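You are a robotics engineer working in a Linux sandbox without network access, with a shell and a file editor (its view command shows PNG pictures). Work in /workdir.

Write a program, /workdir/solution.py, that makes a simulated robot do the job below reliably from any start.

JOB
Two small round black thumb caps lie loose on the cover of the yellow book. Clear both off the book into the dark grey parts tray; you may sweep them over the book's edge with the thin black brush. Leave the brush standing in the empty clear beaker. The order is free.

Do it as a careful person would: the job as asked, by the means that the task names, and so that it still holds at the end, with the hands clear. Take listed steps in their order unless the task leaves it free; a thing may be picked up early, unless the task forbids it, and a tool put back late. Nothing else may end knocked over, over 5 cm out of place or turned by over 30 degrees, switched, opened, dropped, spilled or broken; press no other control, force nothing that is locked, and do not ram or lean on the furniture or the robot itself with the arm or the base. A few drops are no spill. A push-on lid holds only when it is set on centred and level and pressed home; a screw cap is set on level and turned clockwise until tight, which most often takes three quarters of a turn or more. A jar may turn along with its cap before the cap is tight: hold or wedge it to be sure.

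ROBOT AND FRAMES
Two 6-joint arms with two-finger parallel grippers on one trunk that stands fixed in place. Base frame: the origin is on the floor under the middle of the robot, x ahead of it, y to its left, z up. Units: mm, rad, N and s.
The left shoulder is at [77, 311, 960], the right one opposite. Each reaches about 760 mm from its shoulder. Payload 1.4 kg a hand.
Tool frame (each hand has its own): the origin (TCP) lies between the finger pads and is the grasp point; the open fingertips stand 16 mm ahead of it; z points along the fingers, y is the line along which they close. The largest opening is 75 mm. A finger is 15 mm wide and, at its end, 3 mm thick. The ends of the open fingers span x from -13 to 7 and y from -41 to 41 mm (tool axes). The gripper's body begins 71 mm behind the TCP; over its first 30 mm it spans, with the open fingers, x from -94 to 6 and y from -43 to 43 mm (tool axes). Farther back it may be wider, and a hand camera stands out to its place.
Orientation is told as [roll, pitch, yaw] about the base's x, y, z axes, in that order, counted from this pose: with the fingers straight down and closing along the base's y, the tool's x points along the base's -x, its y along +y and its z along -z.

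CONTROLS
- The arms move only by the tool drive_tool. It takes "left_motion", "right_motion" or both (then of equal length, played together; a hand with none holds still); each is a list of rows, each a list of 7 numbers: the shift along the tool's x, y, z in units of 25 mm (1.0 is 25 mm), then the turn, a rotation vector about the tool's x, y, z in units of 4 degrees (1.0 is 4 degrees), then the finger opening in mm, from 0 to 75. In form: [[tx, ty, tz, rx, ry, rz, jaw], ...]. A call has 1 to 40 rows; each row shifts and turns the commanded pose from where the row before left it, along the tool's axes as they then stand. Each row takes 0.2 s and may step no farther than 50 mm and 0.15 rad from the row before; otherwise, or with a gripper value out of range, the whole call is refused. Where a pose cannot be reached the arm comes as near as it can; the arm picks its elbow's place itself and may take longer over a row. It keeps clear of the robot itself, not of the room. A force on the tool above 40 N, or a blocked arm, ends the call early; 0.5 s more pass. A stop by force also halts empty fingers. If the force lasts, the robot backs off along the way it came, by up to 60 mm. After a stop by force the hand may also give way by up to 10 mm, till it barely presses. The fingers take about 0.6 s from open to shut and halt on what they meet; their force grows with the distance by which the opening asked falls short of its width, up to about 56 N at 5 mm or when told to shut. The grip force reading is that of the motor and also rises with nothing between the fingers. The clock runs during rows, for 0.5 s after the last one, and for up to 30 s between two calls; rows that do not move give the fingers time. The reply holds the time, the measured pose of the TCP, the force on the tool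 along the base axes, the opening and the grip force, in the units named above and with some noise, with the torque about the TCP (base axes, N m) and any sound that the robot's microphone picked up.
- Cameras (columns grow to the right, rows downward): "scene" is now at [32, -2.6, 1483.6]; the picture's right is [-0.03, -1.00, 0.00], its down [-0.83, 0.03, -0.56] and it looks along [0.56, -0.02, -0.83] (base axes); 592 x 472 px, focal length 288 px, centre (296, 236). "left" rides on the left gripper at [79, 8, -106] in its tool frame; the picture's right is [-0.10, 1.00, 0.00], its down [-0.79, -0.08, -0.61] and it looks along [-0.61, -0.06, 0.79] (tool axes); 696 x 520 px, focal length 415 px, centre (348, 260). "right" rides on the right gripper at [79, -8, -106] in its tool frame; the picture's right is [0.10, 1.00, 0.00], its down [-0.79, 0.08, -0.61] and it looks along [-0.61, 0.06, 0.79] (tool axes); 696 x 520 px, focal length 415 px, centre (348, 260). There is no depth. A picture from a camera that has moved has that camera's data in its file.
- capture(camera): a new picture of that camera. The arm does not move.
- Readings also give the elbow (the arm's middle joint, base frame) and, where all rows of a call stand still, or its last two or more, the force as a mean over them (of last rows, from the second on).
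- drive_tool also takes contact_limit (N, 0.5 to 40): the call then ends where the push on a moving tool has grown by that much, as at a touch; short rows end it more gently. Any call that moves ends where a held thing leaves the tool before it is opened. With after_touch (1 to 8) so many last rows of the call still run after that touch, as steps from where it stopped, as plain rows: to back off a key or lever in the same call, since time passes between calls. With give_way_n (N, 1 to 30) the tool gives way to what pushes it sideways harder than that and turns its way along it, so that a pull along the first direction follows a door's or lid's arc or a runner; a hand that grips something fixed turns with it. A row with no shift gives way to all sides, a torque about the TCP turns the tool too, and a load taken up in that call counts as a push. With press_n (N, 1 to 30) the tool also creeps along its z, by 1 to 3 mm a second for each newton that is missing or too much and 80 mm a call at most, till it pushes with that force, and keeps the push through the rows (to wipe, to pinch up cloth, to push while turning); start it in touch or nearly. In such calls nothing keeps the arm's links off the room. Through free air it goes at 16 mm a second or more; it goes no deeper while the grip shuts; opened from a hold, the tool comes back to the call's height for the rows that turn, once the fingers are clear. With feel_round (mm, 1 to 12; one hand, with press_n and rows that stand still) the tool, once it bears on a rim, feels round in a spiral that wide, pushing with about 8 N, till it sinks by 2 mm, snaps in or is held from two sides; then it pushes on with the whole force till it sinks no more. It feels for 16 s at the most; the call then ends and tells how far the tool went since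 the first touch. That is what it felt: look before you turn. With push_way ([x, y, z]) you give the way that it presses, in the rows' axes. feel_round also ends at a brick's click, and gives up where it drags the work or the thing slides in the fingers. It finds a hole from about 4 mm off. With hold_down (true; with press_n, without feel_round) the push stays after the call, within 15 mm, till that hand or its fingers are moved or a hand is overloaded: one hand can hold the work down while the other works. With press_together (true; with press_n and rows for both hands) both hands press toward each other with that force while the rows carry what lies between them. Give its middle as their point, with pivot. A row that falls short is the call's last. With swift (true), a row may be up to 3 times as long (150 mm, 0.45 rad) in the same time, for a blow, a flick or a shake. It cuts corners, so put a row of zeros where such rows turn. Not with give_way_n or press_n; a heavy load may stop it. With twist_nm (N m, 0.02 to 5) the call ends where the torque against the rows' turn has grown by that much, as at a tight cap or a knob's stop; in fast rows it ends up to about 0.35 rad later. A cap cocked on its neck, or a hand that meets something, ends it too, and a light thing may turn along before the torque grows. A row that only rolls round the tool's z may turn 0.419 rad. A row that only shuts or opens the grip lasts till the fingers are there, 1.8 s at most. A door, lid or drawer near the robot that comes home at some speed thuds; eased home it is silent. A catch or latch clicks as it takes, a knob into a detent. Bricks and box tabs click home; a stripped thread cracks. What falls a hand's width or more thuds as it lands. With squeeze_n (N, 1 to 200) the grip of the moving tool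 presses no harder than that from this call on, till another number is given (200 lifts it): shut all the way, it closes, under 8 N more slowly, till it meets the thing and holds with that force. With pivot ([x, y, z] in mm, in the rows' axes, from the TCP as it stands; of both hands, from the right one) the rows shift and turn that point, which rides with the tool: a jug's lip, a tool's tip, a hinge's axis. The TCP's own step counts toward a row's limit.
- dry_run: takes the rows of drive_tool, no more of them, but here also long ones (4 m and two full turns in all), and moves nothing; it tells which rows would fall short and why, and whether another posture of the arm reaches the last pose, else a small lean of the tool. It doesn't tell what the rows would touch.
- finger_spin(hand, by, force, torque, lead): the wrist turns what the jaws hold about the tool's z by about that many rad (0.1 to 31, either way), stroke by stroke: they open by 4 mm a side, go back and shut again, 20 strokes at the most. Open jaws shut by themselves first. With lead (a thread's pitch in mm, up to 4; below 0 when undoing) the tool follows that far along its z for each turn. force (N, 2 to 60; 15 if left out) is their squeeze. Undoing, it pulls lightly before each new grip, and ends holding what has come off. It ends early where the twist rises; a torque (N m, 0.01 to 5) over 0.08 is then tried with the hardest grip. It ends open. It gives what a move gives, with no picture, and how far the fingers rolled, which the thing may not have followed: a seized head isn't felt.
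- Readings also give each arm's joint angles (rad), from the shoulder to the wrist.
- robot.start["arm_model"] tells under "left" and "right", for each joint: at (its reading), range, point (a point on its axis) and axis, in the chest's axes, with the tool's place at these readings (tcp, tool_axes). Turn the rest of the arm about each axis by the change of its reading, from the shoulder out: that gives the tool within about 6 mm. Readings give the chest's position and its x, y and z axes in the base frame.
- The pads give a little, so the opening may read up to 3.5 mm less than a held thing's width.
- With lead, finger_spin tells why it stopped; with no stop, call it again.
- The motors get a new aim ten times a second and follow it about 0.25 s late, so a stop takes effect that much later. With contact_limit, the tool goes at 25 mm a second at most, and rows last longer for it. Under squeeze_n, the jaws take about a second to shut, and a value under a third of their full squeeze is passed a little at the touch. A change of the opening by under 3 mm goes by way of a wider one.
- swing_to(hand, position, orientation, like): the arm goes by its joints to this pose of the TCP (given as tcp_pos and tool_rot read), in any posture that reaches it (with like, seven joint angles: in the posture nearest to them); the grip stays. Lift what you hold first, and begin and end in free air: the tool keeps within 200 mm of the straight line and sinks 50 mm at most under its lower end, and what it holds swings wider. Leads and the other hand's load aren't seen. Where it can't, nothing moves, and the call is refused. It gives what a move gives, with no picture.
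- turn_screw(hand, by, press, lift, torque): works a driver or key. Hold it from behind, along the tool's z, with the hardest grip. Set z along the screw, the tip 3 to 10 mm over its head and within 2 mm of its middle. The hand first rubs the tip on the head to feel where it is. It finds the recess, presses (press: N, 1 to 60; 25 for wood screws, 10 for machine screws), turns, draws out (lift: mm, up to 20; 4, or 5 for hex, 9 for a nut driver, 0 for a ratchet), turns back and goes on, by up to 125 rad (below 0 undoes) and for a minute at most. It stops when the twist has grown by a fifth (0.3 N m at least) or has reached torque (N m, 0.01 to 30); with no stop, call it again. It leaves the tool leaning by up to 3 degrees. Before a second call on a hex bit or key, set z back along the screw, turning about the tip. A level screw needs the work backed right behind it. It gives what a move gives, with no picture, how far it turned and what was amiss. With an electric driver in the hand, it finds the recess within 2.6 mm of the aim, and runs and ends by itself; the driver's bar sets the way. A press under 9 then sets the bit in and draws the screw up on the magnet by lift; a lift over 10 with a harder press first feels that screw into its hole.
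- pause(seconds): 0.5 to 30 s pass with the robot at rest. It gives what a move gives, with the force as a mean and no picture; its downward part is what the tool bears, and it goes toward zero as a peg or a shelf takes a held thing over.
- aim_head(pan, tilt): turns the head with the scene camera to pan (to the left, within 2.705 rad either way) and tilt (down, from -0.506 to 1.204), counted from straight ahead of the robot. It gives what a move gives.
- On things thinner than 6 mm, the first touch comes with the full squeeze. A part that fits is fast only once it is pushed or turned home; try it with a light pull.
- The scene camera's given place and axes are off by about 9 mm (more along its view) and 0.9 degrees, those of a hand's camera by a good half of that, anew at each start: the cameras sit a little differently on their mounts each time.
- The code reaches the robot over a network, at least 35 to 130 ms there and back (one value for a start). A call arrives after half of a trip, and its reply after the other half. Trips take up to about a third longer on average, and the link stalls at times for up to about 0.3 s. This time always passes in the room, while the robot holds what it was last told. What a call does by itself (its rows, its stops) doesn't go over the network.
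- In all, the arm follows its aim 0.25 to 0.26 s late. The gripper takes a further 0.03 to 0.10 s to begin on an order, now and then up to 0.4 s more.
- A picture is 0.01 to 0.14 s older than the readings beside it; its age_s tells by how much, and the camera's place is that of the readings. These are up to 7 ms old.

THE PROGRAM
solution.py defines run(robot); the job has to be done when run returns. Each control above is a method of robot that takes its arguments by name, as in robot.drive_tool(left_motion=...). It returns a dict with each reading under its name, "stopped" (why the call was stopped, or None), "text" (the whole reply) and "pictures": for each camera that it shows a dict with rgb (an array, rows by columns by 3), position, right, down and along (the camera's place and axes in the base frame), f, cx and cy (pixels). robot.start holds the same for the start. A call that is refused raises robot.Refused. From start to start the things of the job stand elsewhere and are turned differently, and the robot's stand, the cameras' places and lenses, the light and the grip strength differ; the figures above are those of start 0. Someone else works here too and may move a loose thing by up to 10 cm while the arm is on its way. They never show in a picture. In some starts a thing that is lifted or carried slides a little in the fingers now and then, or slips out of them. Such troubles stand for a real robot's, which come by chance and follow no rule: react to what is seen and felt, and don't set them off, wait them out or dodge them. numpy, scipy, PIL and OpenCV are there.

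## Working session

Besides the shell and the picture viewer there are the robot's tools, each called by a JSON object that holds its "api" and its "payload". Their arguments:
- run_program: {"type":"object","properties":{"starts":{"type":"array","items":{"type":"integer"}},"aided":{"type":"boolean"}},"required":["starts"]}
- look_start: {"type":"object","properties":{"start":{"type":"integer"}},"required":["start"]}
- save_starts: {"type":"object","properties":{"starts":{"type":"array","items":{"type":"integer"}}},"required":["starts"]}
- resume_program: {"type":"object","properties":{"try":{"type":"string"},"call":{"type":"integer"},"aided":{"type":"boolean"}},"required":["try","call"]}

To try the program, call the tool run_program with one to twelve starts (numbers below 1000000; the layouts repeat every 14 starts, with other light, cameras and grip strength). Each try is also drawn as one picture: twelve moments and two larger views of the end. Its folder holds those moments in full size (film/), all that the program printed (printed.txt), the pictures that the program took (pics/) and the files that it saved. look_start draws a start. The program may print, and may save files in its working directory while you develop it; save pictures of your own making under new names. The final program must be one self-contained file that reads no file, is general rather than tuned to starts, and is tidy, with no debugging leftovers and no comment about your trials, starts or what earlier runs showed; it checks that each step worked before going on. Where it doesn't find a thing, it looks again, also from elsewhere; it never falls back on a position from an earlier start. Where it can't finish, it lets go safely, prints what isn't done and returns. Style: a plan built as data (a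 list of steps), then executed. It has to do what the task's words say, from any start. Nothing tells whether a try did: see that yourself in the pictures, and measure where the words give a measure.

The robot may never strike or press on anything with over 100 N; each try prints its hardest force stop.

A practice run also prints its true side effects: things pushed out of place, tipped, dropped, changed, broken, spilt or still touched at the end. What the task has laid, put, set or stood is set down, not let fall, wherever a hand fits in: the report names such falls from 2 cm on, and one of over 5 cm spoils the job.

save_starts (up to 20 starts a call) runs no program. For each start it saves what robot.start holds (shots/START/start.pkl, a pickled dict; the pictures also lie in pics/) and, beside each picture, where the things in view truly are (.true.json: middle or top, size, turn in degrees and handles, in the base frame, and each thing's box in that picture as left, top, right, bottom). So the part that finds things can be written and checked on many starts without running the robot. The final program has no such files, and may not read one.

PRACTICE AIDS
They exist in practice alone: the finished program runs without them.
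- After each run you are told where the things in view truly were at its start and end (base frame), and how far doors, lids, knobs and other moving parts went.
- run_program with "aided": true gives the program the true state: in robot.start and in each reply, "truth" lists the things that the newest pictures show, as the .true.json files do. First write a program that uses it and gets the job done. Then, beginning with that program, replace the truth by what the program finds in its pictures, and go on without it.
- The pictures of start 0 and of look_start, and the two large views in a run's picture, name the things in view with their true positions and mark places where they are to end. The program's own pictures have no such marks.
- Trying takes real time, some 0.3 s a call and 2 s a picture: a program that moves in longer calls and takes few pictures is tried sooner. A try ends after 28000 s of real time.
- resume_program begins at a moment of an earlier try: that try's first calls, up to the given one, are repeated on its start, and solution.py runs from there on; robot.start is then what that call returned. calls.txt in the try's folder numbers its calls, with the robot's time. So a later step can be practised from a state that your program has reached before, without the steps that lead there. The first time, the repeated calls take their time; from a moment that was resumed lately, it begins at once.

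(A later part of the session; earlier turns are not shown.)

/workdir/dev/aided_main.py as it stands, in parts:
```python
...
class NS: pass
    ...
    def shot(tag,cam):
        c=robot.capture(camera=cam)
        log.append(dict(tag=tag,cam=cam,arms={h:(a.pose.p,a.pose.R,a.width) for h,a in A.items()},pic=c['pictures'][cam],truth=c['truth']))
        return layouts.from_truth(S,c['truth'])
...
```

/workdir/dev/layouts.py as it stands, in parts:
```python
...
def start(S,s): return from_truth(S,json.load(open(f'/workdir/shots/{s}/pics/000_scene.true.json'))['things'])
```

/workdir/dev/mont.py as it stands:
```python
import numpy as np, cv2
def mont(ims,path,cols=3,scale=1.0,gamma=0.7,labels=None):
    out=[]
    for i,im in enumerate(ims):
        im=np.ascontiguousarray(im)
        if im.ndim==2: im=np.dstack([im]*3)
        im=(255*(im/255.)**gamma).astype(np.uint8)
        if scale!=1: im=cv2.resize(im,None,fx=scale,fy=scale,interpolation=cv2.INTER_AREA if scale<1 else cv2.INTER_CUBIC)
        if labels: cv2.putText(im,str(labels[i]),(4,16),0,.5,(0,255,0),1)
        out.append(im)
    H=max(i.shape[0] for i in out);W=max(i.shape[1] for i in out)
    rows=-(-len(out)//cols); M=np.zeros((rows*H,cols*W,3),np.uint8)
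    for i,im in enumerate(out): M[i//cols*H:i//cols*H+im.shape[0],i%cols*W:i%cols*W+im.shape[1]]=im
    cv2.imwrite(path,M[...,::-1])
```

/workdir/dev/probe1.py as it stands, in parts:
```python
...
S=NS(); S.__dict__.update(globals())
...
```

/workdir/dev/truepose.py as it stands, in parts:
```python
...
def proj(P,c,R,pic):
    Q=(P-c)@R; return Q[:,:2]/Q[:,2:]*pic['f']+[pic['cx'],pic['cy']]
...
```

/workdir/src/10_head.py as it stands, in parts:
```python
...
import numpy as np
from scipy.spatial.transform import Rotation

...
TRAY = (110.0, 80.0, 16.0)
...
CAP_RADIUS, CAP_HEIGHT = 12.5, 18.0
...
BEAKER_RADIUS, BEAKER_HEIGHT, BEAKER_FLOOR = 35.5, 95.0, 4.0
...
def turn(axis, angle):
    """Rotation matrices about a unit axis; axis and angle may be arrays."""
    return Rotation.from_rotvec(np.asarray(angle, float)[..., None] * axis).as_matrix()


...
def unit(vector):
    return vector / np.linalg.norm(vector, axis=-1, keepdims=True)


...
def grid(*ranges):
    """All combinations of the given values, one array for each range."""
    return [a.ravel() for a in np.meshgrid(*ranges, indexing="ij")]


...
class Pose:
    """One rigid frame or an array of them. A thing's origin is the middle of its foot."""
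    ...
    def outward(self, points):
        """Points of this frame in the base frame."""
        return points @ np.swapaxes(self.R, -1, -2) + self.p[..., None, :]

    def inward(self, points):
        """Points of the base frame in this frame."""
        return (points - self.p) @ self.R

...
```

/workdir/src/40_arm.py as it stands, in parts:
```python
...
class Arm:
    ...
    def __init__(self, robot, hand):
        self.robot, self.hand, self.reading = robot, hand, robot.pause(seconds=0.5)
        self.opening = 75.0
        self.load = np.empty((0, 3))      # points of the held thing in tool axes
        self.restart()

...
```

{"api": "resume_program", "payload": {"try": "008_start0", "call": 81, "aided": true}}

```text
start 0: the program ran to its end; ended at 131 s after 5 calls; force stops 0; side effects: board brush is still touched; picture: runs/009_start0/film.png
truly, at the start (base frame, mm): thumb cap middle [630.0, 139.0, 794.0], turned -145.0 degrees; grey parts tray top [680.0, 26.0, 764.0], turned 0.0 degrees; thumb cap middle [689.0, 104.0, 794.0], turned 140.0 degrees; antistatic brush middle [534.0, -116.0, 758.0], turned -63.0 degrees; beaker top [710.0, -121.0, 754.0], turned -128.0 degrees; lab beaker middle [711.0, -120.0, 797.0], turned -128.0 degrees
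truly, at the end (base frame, mm): grey parts tray top [680.0, 26.0, 764.0], turned 0.0 degrees; thumb cap middle [651.0, 39.0, 773.0], turned 153.0 degrees; antistatic brush middle [539.0, -113.0, 791.0], turned -61.0 degrees; paperback middle [634.0, 124.0, 774.0], turned 171.0 degrees; notebook middle [650.0, 100.0, 756.0], turned 0.0 degrees; parts tray middle [680.0, 26.0, 771.0], turned 0.0 degrees; lab beaker middle [711.0, -120.0, 797.0], turned -128.0 degrees; thumb stick middle [826.0, 30.0, 782.0], turned to -0.0 degrees (shut 0.0, open 20.0); worn battery pack middle [818.0, 5.0, 753.0], turned -34.0 degrees; opened gamepad middle [866.0, 33.0, 766.0], turned -90.0 degrees; thumb stick middle [887.0, 61.0, 783.0], turned to -0.0 degrees (shut 0.0, open 20.0); pair of tweezers middle [832.0, -149.0, 755.0], turned -134.0 degrees; tweezer leg middle [828.0, -162.0, 755.0], turned to -0.0 degrees (shut 0.0, open 4.0); key board middle [906.0, 9.0, 772.0], turned -90.0 degrees; red screwdriver middle [931.0, -72.0, 757.0], turned -151.0 degrees; sheet of paper middle [955.0, 0.0, 750.0], its own corners [[850.0, 148.0, 750.0], [850.0, -149.0, 750.0], [1060.0, -149.0, 750.0], [1060.0, 148.0, 750.0]], 100% lying open
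truly, parts that move: thumb stick turns from 0 (shut) to 20 (open) degrees: -0 at the start, -0 to -0 on the way, -0 at the end; ribbon cable turns from 0 (shut) to 50 (open) degrees: 0.1 at the start, 0.1 to 0.1 on the way, 0.1 at the end; thumb stick turns from 0 (shut) to 20 (open) degrees: -0 at the start, -0 to -0 on the way, -0 at the end; ribbon loop turns from 0 (shut) to 50 (open) degrees: -0 at the start, -0 to -0 on the way, -0 at the end; flex contact pad turns from 0 (shut) to 50 (open) degrees: 1.5 at the start, 1.5 to 1.5 on the way, 1.5 at the end; tweezer leg turns from 0 (shut) to 4 (open) degrees: -0 at the start, -0 to -0 on the way, -0 at the end; thumb stick turns from 0 (shut) to 20 (open) degrees: -0 at the start, -0 to -0 on the way, -0 at the end
[ 707.07 -114.5   989.5 ] (array([ 0.49,  1.06,  0.9 , -0.27,  2.58,  0.06]), np.float64(0.3613584306204132))
DRY right hand would fall short: row 6, 7, 8, 9, 10, 11, 12, 13, 14, 15, 16, 17, 18, 19, 20, 21, 22, 23, 24, 25, 26, 27, 28, 29, 30, 31, 32, 33, 34, 35, 36, 37, 38, 39, 40 (row 6: the arm would meet the other arm; short by 3.0 mm and 0.017 rad; another posture of the arm reaches the last pose)
40 None time_s: 129.7
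left_tcp_pos: [611.0, 77.9, 911.8]
left_tool_rot: [0.005, -0.768, -0.999]
left_force: [-7.4, 2.8, -0.3]
left_torque: [0.02, 0.0, 0.01]
left_width: 74.9
left_finger_force: 0.2
left_joint angles: [0.293, 0.927, 0.0, 0.873, 0.705, 1.108, -0.55]
left_elbow: [281.0, 233.0, 1118.9]
right_tcp_pos: [513.2, -71.1, 800.7]
right_tool_rot: [-0.011, -0.004, 2.037]
right_force: [0.7, 0.8, -1.4]
right_torque: [0.01, 0.01, 0.01]
right_width: 9.0
right_finger_force: 56.3
right_joint angles: [0.553, 1.117, 0.0, 0.831, 1.183, 1.569, -1.484]
right_elbow: [279.1, -165.2, 1076.1]
right hand out of reach, approached as far as the arm can: row 6 (row 6: the arm would meet the other arm; short by 3.0 mm and 0.017 rad)
right joints allow a turn about the tool's z of: [0.0, -0.524]
chest position: [0.2, -0.1, 960.1]
chest axes: [[1.0, 0.0, 0.0], [0.0, 1.0, 0.0], [0.0, 0.0, 1.0]]
head pan, tilt: [-0.099, 0.449]
DRY right hand would fall short: row 1, 2, 3, 4, 5, 6, 7, 8, 9, 10, 11, 12, 13, 14, 15, 16, 17 (row 1: the arm would meet the other arm; short by 7.0 mm and 0.07 rad; another posture of the arm reaches the last pose)
28 None time_s: 130.6
left_tcp_pos: [611.0, 77.9, 911.8]
left_tool_rot: [0.005, -0.768, -1.0]
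left_force: [-7.7, 1.1, -1.3]
left_torque: [0.06, -0.02, 0.03]
left_width: 74.9
left_finger_force: 0.1
left_joint angles: [0.293, 0.927, 0.0, 0.873, 0.705, 1.108, -0.55]
left_elbow: [281.0, 233.0, 1118.9]
right_tcp_pos: [513.2, -71.1, 800.8]
right_tool_rot: [-0.011, -0.004, 2.037]
right_force: [-0.6, -0.1, -0.5]
right_torque: [0.07, 0.02, 0.05]
right_width: 9.0
right_finger_force: 55.9
right_joint angles: [0.553, 1.117, 0.0, 0.831, 1.183, 1.569, -1.484]
right_elbow: [279.1, -165.2, 1076.1]
right hand out of reach, approached as far as the arm can: row 1 (row 1: the arm would meet the other arm; short by 7.0 mm and 0.07 rad)
right joints allow a turn about the tool's z of: [0.0, -0.524]
chest position: [0.2, -0.1, 960.1]
chest axes: [[1.0, 0.0, 0.0], [0.0, 1.0, 0.0], [0.0, 0.0, 1.0]]
head pan, tilt: [-0.099, 0.449]
```

```bash
cd /workdir && ./py -c "
import pickle,numpy as np
from mont import mont
ims=[];lab=[]
for s in (0,2,4):
  L=pickle.load(open(f'runs/008_start{s}/log.pkl','rb'))
  for tag in ('stack','cap_above','beaker'):
    l=[l for l in L if l['tag']==tag][0]; ims.append(l['pic']['rgb'][::-1,::-1]); lab.append(f'{s} {tag}')
mont(ims,'pics/m.png',3,.85,1,lab)
"
```

```text
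(no output)
```

View /workdir/pics/m.png

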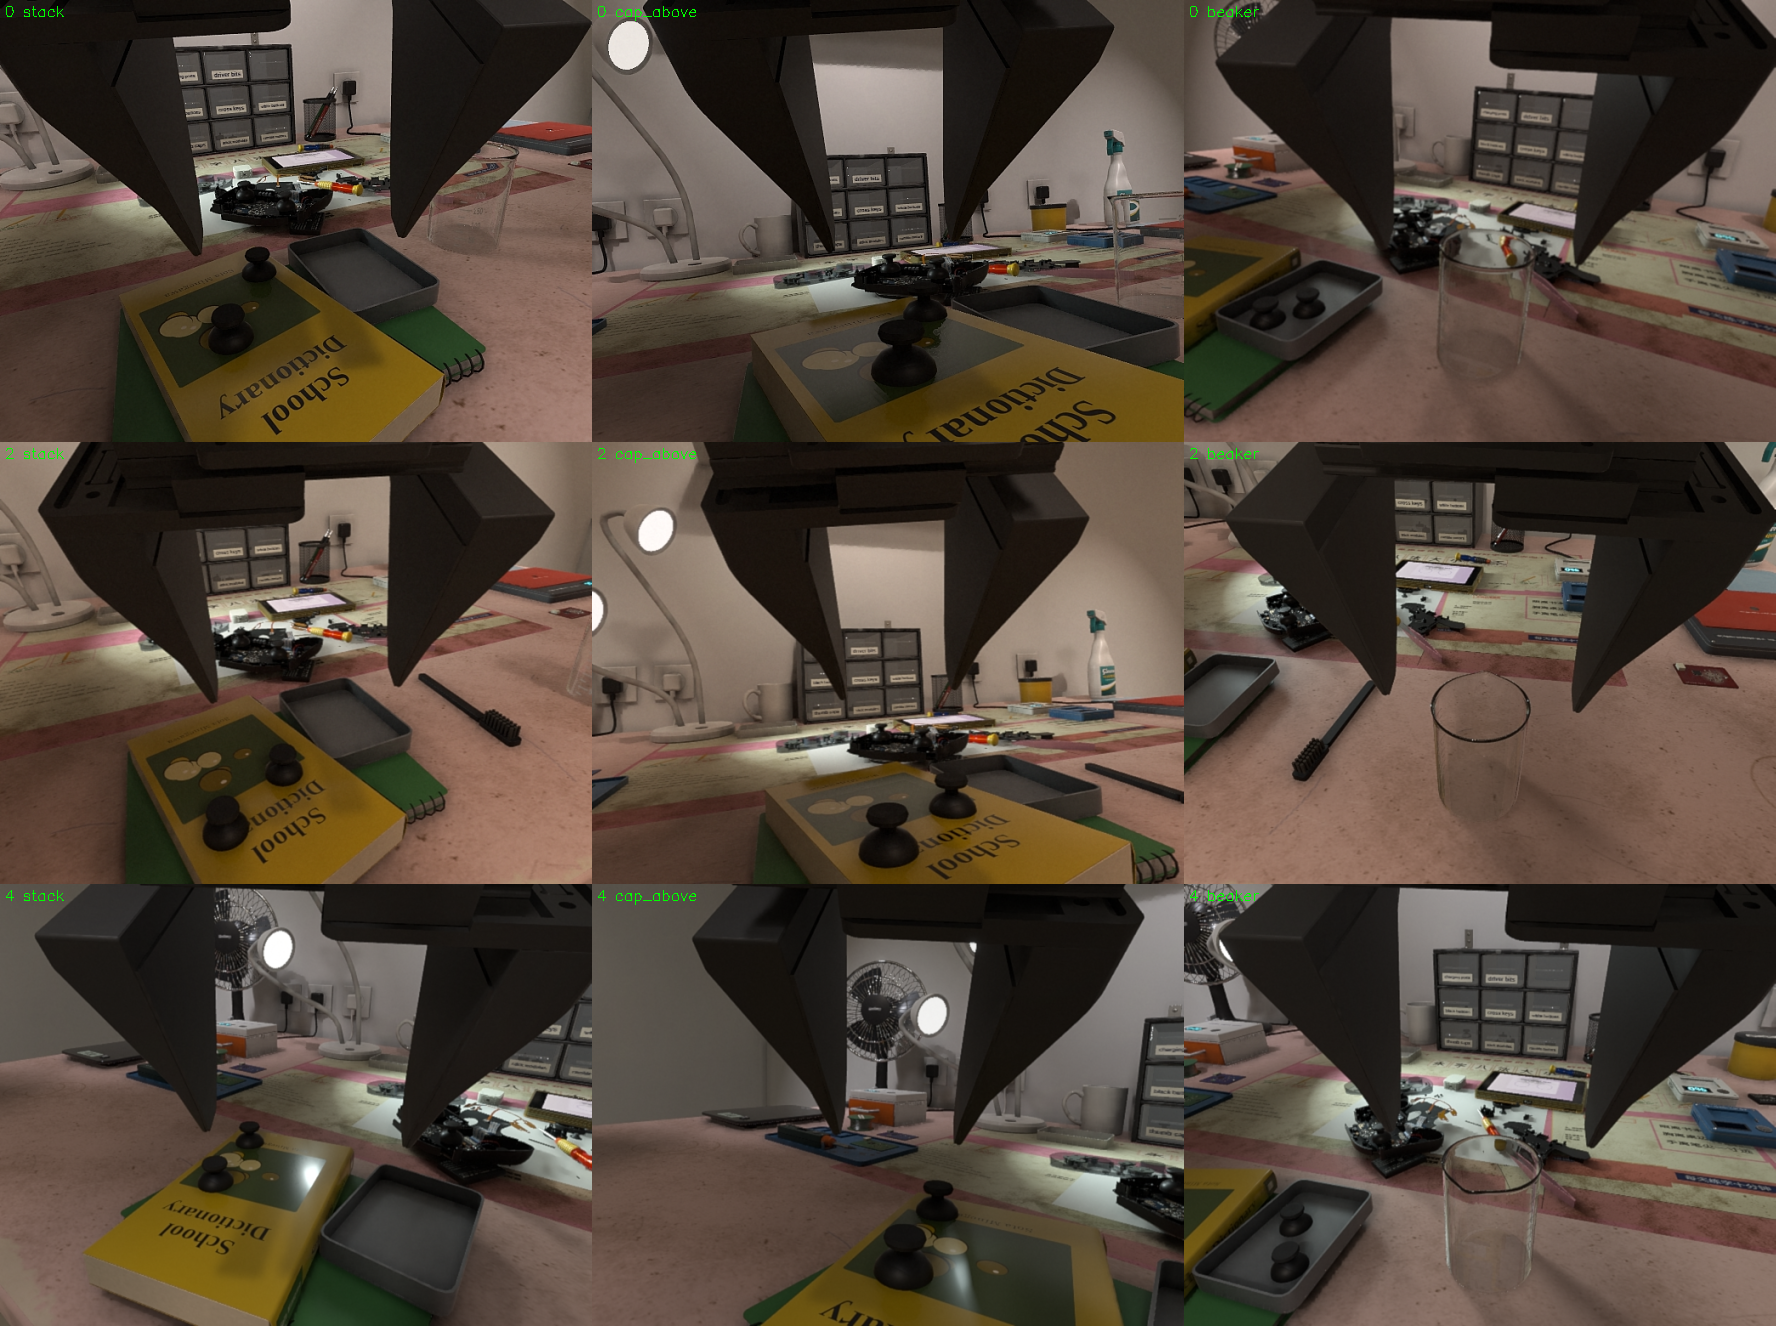

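```bash
cd /workdir && sed -i 's/robot.pause(seconds=0.5)/robot.start/' src/40_arm.py && ./py -c "
import pickle,numpy as np
from mont import mont
ims=[];lab=[]
for s,tags in ((0,('park','cap_at','cap_lift','tray_above','tray_at','brush_above')),(4,('park','cap_at','tray_above','brush','brush_at','brush_lift'))):
  L=pickle.load(open(f'runs/008_start{s}/log.pkl','rb'))
  for tag in tags:
    l=[l for l in L if l['tag']==tag][-1 if s==0 else 0]; ims.append(l['pic']['rgb'][::-1,::-1]); lab.append(f'{s} {tag}')
mont(ims,'pics/m.png',4,.65,.8,lab)
"
```

```text
(no output)
```

View /workdir/pics/m.png

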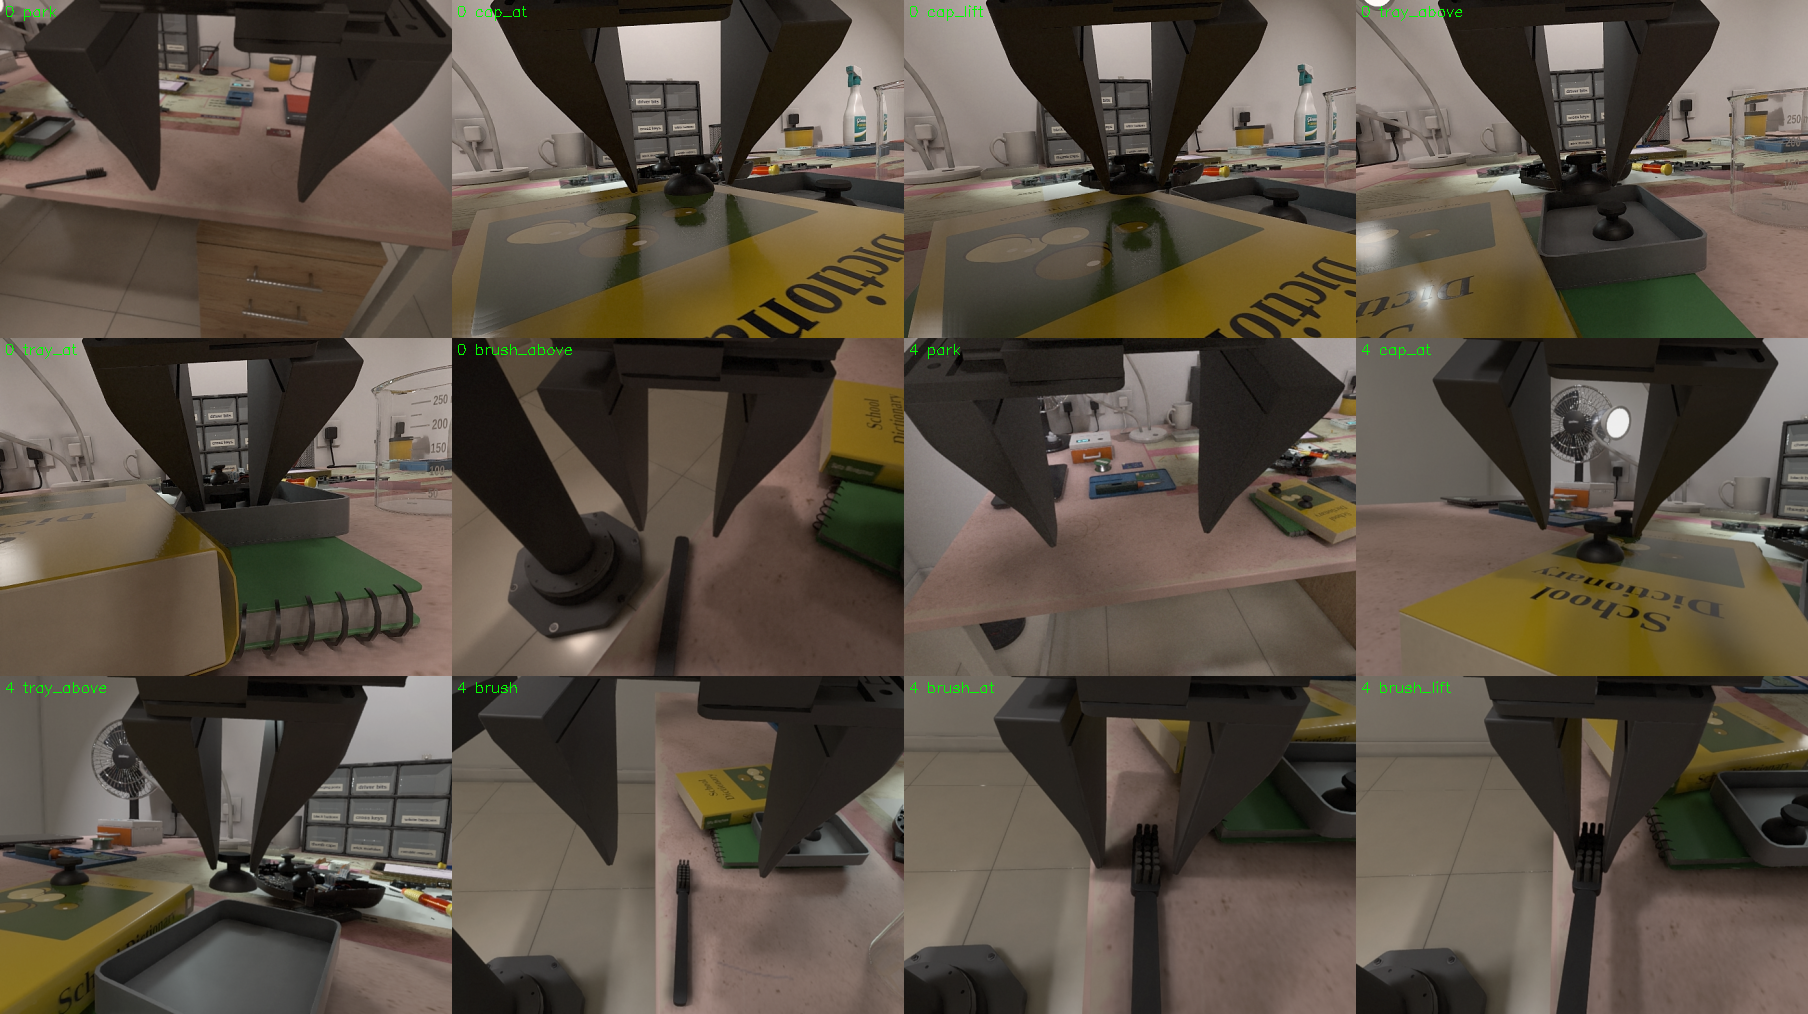

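```bash
cd /workdir && ./py -c "
import pickle,numpy as np,cv2
from mont import mont
ims=[];lab=[]
def crop(s,tag,k,u,v,r=70):
  L=pickle.load(open(f'runs/008_start{s}/log.pkl','rb')); l=[l for l in L if l['tag']==tag][k]; im=l['pic']['rgb'][::-1,::-1]
  print(l['pic']['f'])
  ims.append(im[v-r:v+r,u-r:u+r])
crop(4,'cap_at',0,375,310);crop(2,'cap_above',0,345,450);crop(4,'tray_above',0,360,295);crop(2,'stack',0,560,320);crop(2,'beaker',0,165,345);crop(0,'park',1,225,255)
mont(ims,'pics/m.png',3,4,.6)
"
```

```text
414.7
414.7
414.7
414.7
414.7
414.7
```

View /workdir/pics/m.png

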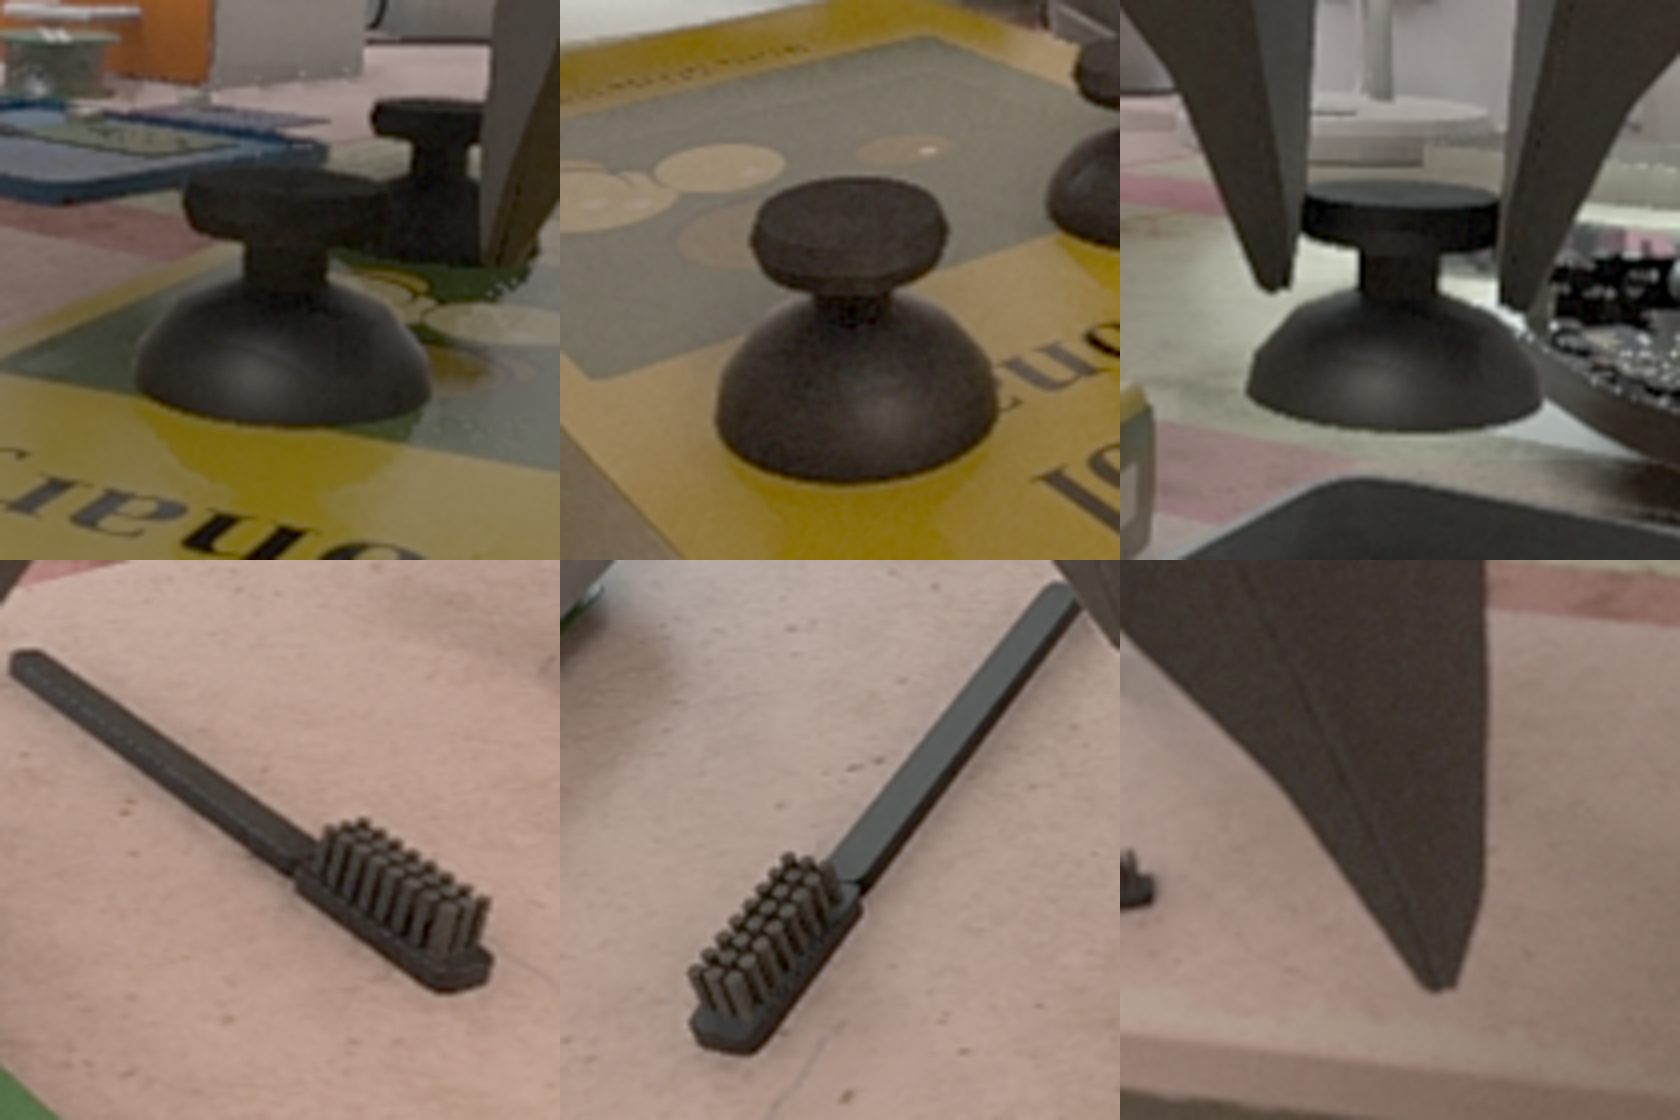

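```bash
cd /workdir && cat > dev/data.py <<'EOF'
import pickle,json,glob,numpy as np
def start_pics(rng=range(20)):
    for s in rng:
        d=pickle.load(open(f'/workdir/shots/{s}/start.pkl','rb'))
        for cam in ('scene','left','right'):
            yield s,cam,d,d['pictures'][cam],json.load(open(f'/workdir/shots/{s}/pics/000_{cam}.true.json'))['things']
def log(name): return pickle.load(open(f'/workdir/runs/{name}/log.pkl','rb'))
EOF
./py -c "
from data import *; import core as S, layouts, cv2
from truepose import cam,proj
np.set_printoptions(precision=2,suppress=True,linewidth=200)
def col(pic,P):
    c,R=cam(pic); u=proj(np.atleast_2d(P),c,R,pic).round().astype(int); im=pic['rgb']
    ok=(u>0).all(1)&(u[:,0]<im.shape[1])&(u[:,1]<im.shape[0])
    if ok.sum()<len(u)/2: return '      -        '
    m=np.median(im[u[ok,1],u[ok,0]],0); return '%3d %.2f %.2f  '%(m.max(),m[1]/m[0],m[2]/m[0])
def rep(name,pic,L):
    g=lambda a,b,z:np.column_stack(S.grid(np.linspace(*a,7),np.linspace(*b,7),[z]))
    print(name,'table',col(pic,g((480,600),(-200,-80),750)),'book',col(pic,L.book.outward(g((-80,-55),(-45,45),22))),'tray',col(pic,L.tray.outward(g((-35,35),(-25,25),8))),'note',col(pic,L.tray.outward(g((-98,-65),(-15,15),0))),'cap',col(pic,L.caps[0].outward(g((-4,4),(-4,4),6))), 'mean',pic['rgb'].mean((0,1)))
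for s,c,d,pic,t in start_pics():
    if c=='scene': rep('%2d head '%s,pic,layouts.start(S,s))
print(pic['right'],pic['position'])
for s in (0,7,10,12):
    Lg=log(f'004_start{s}')
    for i in (2,3,16,17): rep('%2d %5s'%(s,Lg[i]['cam']),Lg[i]['pic'],layouts.start(S,s))
for s in (0,2,4):
    Lg=log(f'008_start{s}')
    for i in (2,4,5): rep('%2d %5s'%(s,Lg[i]['cam']),Lg[i]['pic'],layouts.start(S,s))
"
```

```text
 0 head  table  62 0.90 0.87   book 114 0.77 0.18   tray  50 0.96 0.92   note  55 1.67 0.91   cap   9 0.89 0.67   mean [86.42 77.31 72.1 ]
 1 head  table  31 0.94 0.87   book 102 0.76 0.13   tray  46 0.96 0.89   note  45 1.67 0.81   cap  76 0.76 0.34   mean [83.65 75.04 66.1 ]
 2 head  table 115 0.75 0.61   book 100 0.71 0.18   tray  50 0.92 0.82   note  49 1.58 0.74   cap  30 0.83 0.80   mean [82.3  70.44 59.2 ]
 3 head  table  94 0.83 0.72   book 100 0.81 0.16   tray  49 1.02 0.98   note  53 1.77 0.90   cap  76 0.95 0.74   mean [76.55 72.11 64.8 ]
 4 head  table  40 0.97 0.97   book 113 0.79 0.15   tray  51 0.96 0.92   note  53 1.71 0.90   cap  17 1.13 0.93   mean [92.52 85.31 78.77]
 5 head  table  52 0.92 0.88   book 120 0.78 0.17   tray  54 0.96 0.91   note  53 1.61 0.82   cap  24 0.88 0.33   mean [98.52 88.41 79.07]
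 6 head  table  51 0.94 0.86   book  45 0.91 0.71   tray  47 0.98 0.89   note  46 1.59 0.83   cap  17 1.00 0.53   mean [100.79  91.53  81.16]
 7 head  table  40 0.80 0.68   book 104 0.71 0.12   tray  51 0.84 0.75   note  45 1.41 0.66   cap  60 0.62 0.00   mean [92.66 74.55 61.15]
 8 head  table  91 0.84 0.73   book 110 0.77 0.15   tray  50 0.98 0.92   note  52 1.62 0.88   cap  42 0.79 0.29   mean [83.63 75.36 68.19]
 9 head  table  33 0.94 0.88   book  85 0.78 0.15   tray  35 0.94 0.91   note  38 1.65 0.83   cap  35 0.94 0.54   mean [79.89 72.55 64.01]
10 head  table 109 0.79 0.70   book 104 0.78 0.19   tray  50 0.98 0.92   note  54 1.59 0.85   cap  93 0.80 0.25   mean [85.26 77.67 70.23]
11 head  table 115 0.79 0.70   book 103 0.78 0.22   tray  51 0.98 0.92   note  53 1.56 0.88   cap 100 0.77 0.19   mean [87.67 79.4  70.9 ]
12 head  table 122 0.83 0.76   book  43 1.00 0.93   tray  58 1.04 1.00   note  61 1.74 1.00   cap  46 1.02 1.05   mean [90.35 87.49 83.19]
13 head  table  58 0.95 0.90   book  55 0.95 0.78   tray  54 1.00 0.93   note  57 1.63 0.86   cap  38 0.92 0.87   mean [102.7   94.22  84.07]
14 head  table  29 0.93 0.90   book  98 0.80 0.29   tray  43 0.98 0.88   note  46 1.48 0.81   cap  39 0.92 0.28   mean [85.91 78.13 70.47]
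15 head  table  65 0.80 0.75   book 108 0.76 0.15   tray  49 0.96 0.94   note  50 1.67 0.87   cap  15 0.73 0.13   mean [80.4  71.36 65.65]
16 head  table 105 0.80 0.71   book  94 0.79 0.16   tray  44 1.00 0.95   note  48 1.78 0.93   cap  17 0.88 0.82   mean [85.62 78.53 70.94]
17 head  table  51 0.94 0.92   book 118 0.81 0.16   tray  56 1.02 0.96   note  62 1.77 0.94   cap  20 1.00 0.85   mean [98.71 92.63 84.8 ]
18 head  table  76 0.78 0.70   book 104 0.78 0.14   tray  49 0.96 0.94   note  48 1.60 0.87   cap   9 0.67 0.33   mean [86.17 77.81 72.07]
19 head  table  30 0.93 0.90   book  91 0.77 0.13   tray  42 0.95 0.90   note  43 1.65 0.85   cap  21 0.86 0.67   mean [83.2  73.98 67.03]
[-0.1   1.    0.01] [ 240.4 -101.5 1077.6]
 0 right table       -         book  83 0.72 0.16   tray  47 0.91 0.85   note       -         cap  20 1.05 0.42   mean [82.06 69.55 60.21]
 0 right table       -         book 113 0.73 0.10   tray  57 0.96 0.93   note  55 1.53 0.83   cap  29 1.04 0.25   mean [75.66 62.82 53.53]
 0  left table 125 0.77 0.68   book 108 0.76 0.15   tray  50 0.96 0.88   note  57 1.10 0.56   cap  31 1.03 0.53   mean [80.98 69.54 61.6 ]
 0  left table       -         book  85 0.75 0.15   tray  48 0.96 0.90   note  41 1.52 0.85   cap  14 0.86 0.64   mean [66.45 56.94 48.47]
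 7 right table       -         book 127 0.79 0.18   tray  71 1.01 0.99   note  61 1.69 0.86   cap 127 0.79 0.19   mean [85.34 75.99 66.11]
 7 right table       -         book 103 0.79 0.15   tray  54 1.02 0.98   note  50 1.72 0.86   cap  34 0.79 0.41   mean [69.64 62.17 53.79]
 7  left table 112 0.81 0.71   book       -         tray  46 1.00 0.93   note  53 1.66 0.84   cap       -         mean [74.4  65.84 55.18]
 7  left table       -         book 109 0.80 0.17   tray  68 1.01 1.00   note  60 1.58 0.92   cap  24 0.83 0.58   mean [84.11 76.58 65.89]
10 right table       -         book  97 0.76 0.13   tray  53 0.98 0.94   note  50 1.72 0.86   cap  25 0.88 0.88   mean [64.24 55.46 47.44]
10 right table       -         book 110 0.76 0.12   tray  60 1.00 0.95   note  58 1.71 0.88   cap  22 0.91 0.82   mean [74.34 65.03 55.78]
10  left table 123 0.78 0.68   book       -         tray  56 0.96 0.93   note  62 1.63 0.89   cap  28 0.93 0.82   mean [74.68 62.83 52.05]
10  left table 119 0.78 0.69   book       -         tray  54 0.94 0.93   note  63 1.11 0.67   cap       -         mean [77.98 68.49 61.71]
12 right table       -         book       -         tray  55 1.00 0.98   note       -         cap  85 0.82 0.16   mean [73.54 66.93 61.27]
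12 right table  84 0.79 0.71   book  95 0.81 0.13   tray  55 1.04 1.02   note  52 1.73 0.97   cap  93 0.78 0.13   mean [70.6  62.14 55.18]
12  left table 132 0.83 0.73   book 118 0.80 0.14   tray  62 1.00 0.47   note 121 0.80 0.16   cap  95 0.79 0.14   mean [74.92 68.67 57.81]
12  left table 125 0.80 0.72   book 107 0.80 0.16   tray  57 1.02 0.91   note  67 1.00 0.25   cap  35 0.74 0.31   mean [68.48 59.84 47.61]
 0 scene table 123 0.78 0.70   book 112 0.77 0.16   tray  49 0.96 0.94   note  56 1.70 0.91   cap  12 0.92 0.58   mean [90.   79.83 73.77]
 0  left table       -         book 122 0.76 0.13   tray  58 0.95 0.88   note 121 0.77 0.17   cap  10 0.80 0.60   mean [78.18 65.19 51.97]
 0  left table       -         book       -         tray  84 0.82 0.55   note 111 0.75 0.18   cap  10 0.80 0.50   mean [78.01 68.42 57.56]
 2 scene table 123 0.74 0.60   book 104 0.73 0.12   tray  51 0.90 0.80   note  49 1.58 0.74   cap  17 0.71 0.59   mean [86.64 73.12 60.92]
 2  left table       -         book 123 0.72 0.13   tray  61 0.92 0.82   note  61 1.52 0.75   cap  14 0.79 0.57   mean [88.93 70.42 54.56]
 2  left table       -         book 124 0.72 0.26   tray  40 1.00 0.95   note 127 0.73 0.34   cap  23 0.78 0.57   mean [96.56 81.05 66.52]
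 4 scene table 127 0.80 0.72   book 114 0.78 0.16   tray  56 1.00 0.96   note  58 1.71 0.91   cap  21 1.00 0.81   mean [89.73 81.07 74.09]
 4 right table       -         book 119 0.79 0.15   tray  56 1.00 0.96   note  53 1.71 0.90   cap  24 0.92 0.83   mean [76.8  67.9  56.23]
 4 right table       -         book       -         tray       -         note       -         cap  36 1.06 0.68   mean [72.63 65.05 56.48]
```

```bash
cd /workdir && cat > src/50_see.py <<'EOF'
# ---------------------------------------------------------------- shapes

def block(length, width, low, high, corner=1.0, middle=0.0):
    """Corner points of a box with rounded upright edges."""
    angle = (np.arange(24) + 0.5) * np.pi / 12
    outward = np.column_stack([np.cos(angle), np.sin(angle)])
    ring = np.sign(outward) * [length / 2 - corner, width / 2 - corner] + corner * outward
    return np.vstack([np.column_stack([ring + [middle, 0], np.full(24, z)]) for z in (low, high)])


def lathed(*profile):
    """Points of a round body, from pairs of radius and height."""
    ring = turn(Z, np.arange(32) * np.pi / 16) @ X
    return np.vstack([radius * ring + height * Z for radius, height in profile])


# A shape is a list of convex parts.
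CAP_SHAPE = [lathed((CAP_RADIUS, 0), (11.6, 3.5), (9.2, 6.8), (3.5, 9.7)),
             lathed((3.5, 9), (3.5, 15)),
             lathed((8.4, 14.5), (8.6, 17), (7.6, CAP_HEIGHT))]
BRUSH_SHAPE = [block(104, 9, 0.5, 5.5, 3, -17), block(40, 13, 0, 6, 4, 49), block(30, 9, 6, 17, 1, 49)]
TRAY_SHAPE = [block(*TRAY[:2], 0, TRAY[2], 8)]
RIM_SHAPE = [lathed((BEAKER_RADIUS, BEAKER_HEIGHT))]

# ---------------------------------------------------------------- seeing

TABLE_COLOUR = np.array([1.0, 0.81, 0.75])
YELLOW, GREEN, GREY = (0.9, 0.72, 0.17), (0.27, 0.46, 0.26), (0.42, 0.42, 0.42)
CELL = 2.0
AREA_X, AREA_Y = np.arange(400, 900, CELL), np.arange(-600, 600, CELL)


def blur(image, sigma):
    return cv2.GaussianBlur(image, (0, 0), sigma)


def sample(image, pixels, outside=0.0):
    return map_coordinates(image, [pixels[..., 1], pixels[..., 0]], order=1, cval=outside)


class Picture:
    """A picture with its camera, and the part of it that the robot's hands leave free."""

    def __init__(self, shot, gain=1 / 128, mount_error=np.zeros(3)):
        self.rgb = (shot["rgb"] * gain).astype(np.float32)
        self.value = self.rgb[..., :2].mean(axis=2)
        axes = np.column_stack([shot["right"], shot["down"], shot["along"]])
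        self.camera = Pose(shot["position"] + axes @ mount_error, axes)
        self.focal, self.centre = shot["f"], np.array([shot["cx"], shot["cy"]]) - 0.5
        self.free = np.ones_like(self.value)

    def project(self, points):
        local = self.camera.inward(points)
        return local[..., :2] / np.maximum(local[..., 2:], 1) * self.focal + self.centre

    def cover(self, parts, margin):
        for part in parts:
            hull = cv2.convexHull(self.project(part).astype(np.int32))
            cv2.fillConvexPoly(self.free, hull, 0)
            cv2.polylines(self.free, [hull], True, 0, 2 * margin)

    def at_height(self, point, height):
        """Where the line of sight through a point meets a level plane."""
        sight = point - self.camera.p
        return point + sight * (height - point[2]) / sight[2]

    def from_above(self, image, height):
        """An image mapped onto a level plane over the table."""
        points = np.column_stack(grid(AREA_X, AREA_Y, [height]))
        return sample(image, self.project(points)).reshape(len(AREA_X), len(AREA_Y))

    def likeness(self, colour, spread):
        """How much each pixel is like a colour, in light or in shade."""
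        rgb = blur(self.rgb, 1) + 0.01
        total = rgb.sum(axis=2)
        hue = np.linalg.norm(rgb / total[..., None] - np.divide(colour, sum(colour)), axis=2)
        return np.exp(-(hue / spread) ** 4 - (np.log(total / sum(colour)) / 0.8) ** 4).astype(np.float32)

    def darkness(self, size):
        """How much darker each pixel is than its surroundings, for marks below a size in pixels."""
        around = cv2.morphologyEx(blur(self.value, 0.7), cv2.MORPH_CLOSE, np.ones((size, size)))
        return 1 - (blur(self.value, 0.7) + 0.1) / (around + 0.1)

    def outline(self, parts):
        """Points on the silhouette of convex parts, and their outward normals in the picture."""
        hulls = [ConvexHull(self.project(part)) for part in parts]
        points, normals = [], []
        for part, hull in zip(parts, hulls):
            loop = np.r_[hull.vertices, hull.vertices[0]]
            sides = np.diff(hull.points[loop], axis=0)
            way = np.r_[0, np.cumsum(np.linalg.norm(sides, axis=1))]
            stops = np.arange(0, way[-1], sum(h.area for h in hulls) / 160)
            on_part = np.column_stack([np.interp(stops, way, axis) for axis in part[loop].T])
            normal = unit(sides[np.searchsorted(way, stops, "right") - 1, ::-1] * [1, -1])
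            beyond = np.column_stack([self.project(on_part) + 2 * normal, np.ones(len(stops))])
            exposed = np.all([(beyond @ h.equations.T).max(axis=1) > 0 for h in hulls], axis=0)
            points.append(on_part[exposed])
            normals.append(normal[exposed])
        return np.vstack(points), np.vstack(normals)


EOF
sed -i 's/^from scipy.spatial.transform import Rotation/from scipy.ndimage import map_coordinates\nfrom scipy.spatial import ConvexHull\nfrom scipy.spatial.transform import Rotation/' src/10_head.py
cat > mk <<'EOF'
#!/bin/sh
cd /workdir && cat src/*.py > dev/core.py
EOF
chmod +x mk; ./mk; ./py -c "
from data import *; from core import *; from mont import mont
ims=[]
for n in ('004_start0','004_start7','004_start10','004_start12','008_start2','008_start4'):
    l=[l for l in log(n) if l['cam']=='scene'][0]; P=Picture(l['pic']); print(list(l['pic']['right']),l['pic']['f'])
    ims.append((np.dstack([P.from_above(P.rgb[...,k],845) for k in range(3)])[::-1,::-1]*200).clip(0,255))
mont(ims,'pics/m.png',2,1.5,1)
"
```

```text
[np.float64(-0.001), np.float64(-1.0), np.float64(0.0)] 288.1
[np.float64(0.0013), np.float64(-1.0), np.float64(0.0)] 288.4
[np.float64(0.0007), np.float64(-1.0), np.float64(0.0)] 244.0
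[np.float64(-0.001), np.float64(-1.0), np.float64(0.0)] 244.6
[np.float64(0.0002), np.float64(-1.0), np.float64(0.0)] 270.0
[np.float64(0.0), np.float64(-1.0), np.float64(0.0)] 299.0
```

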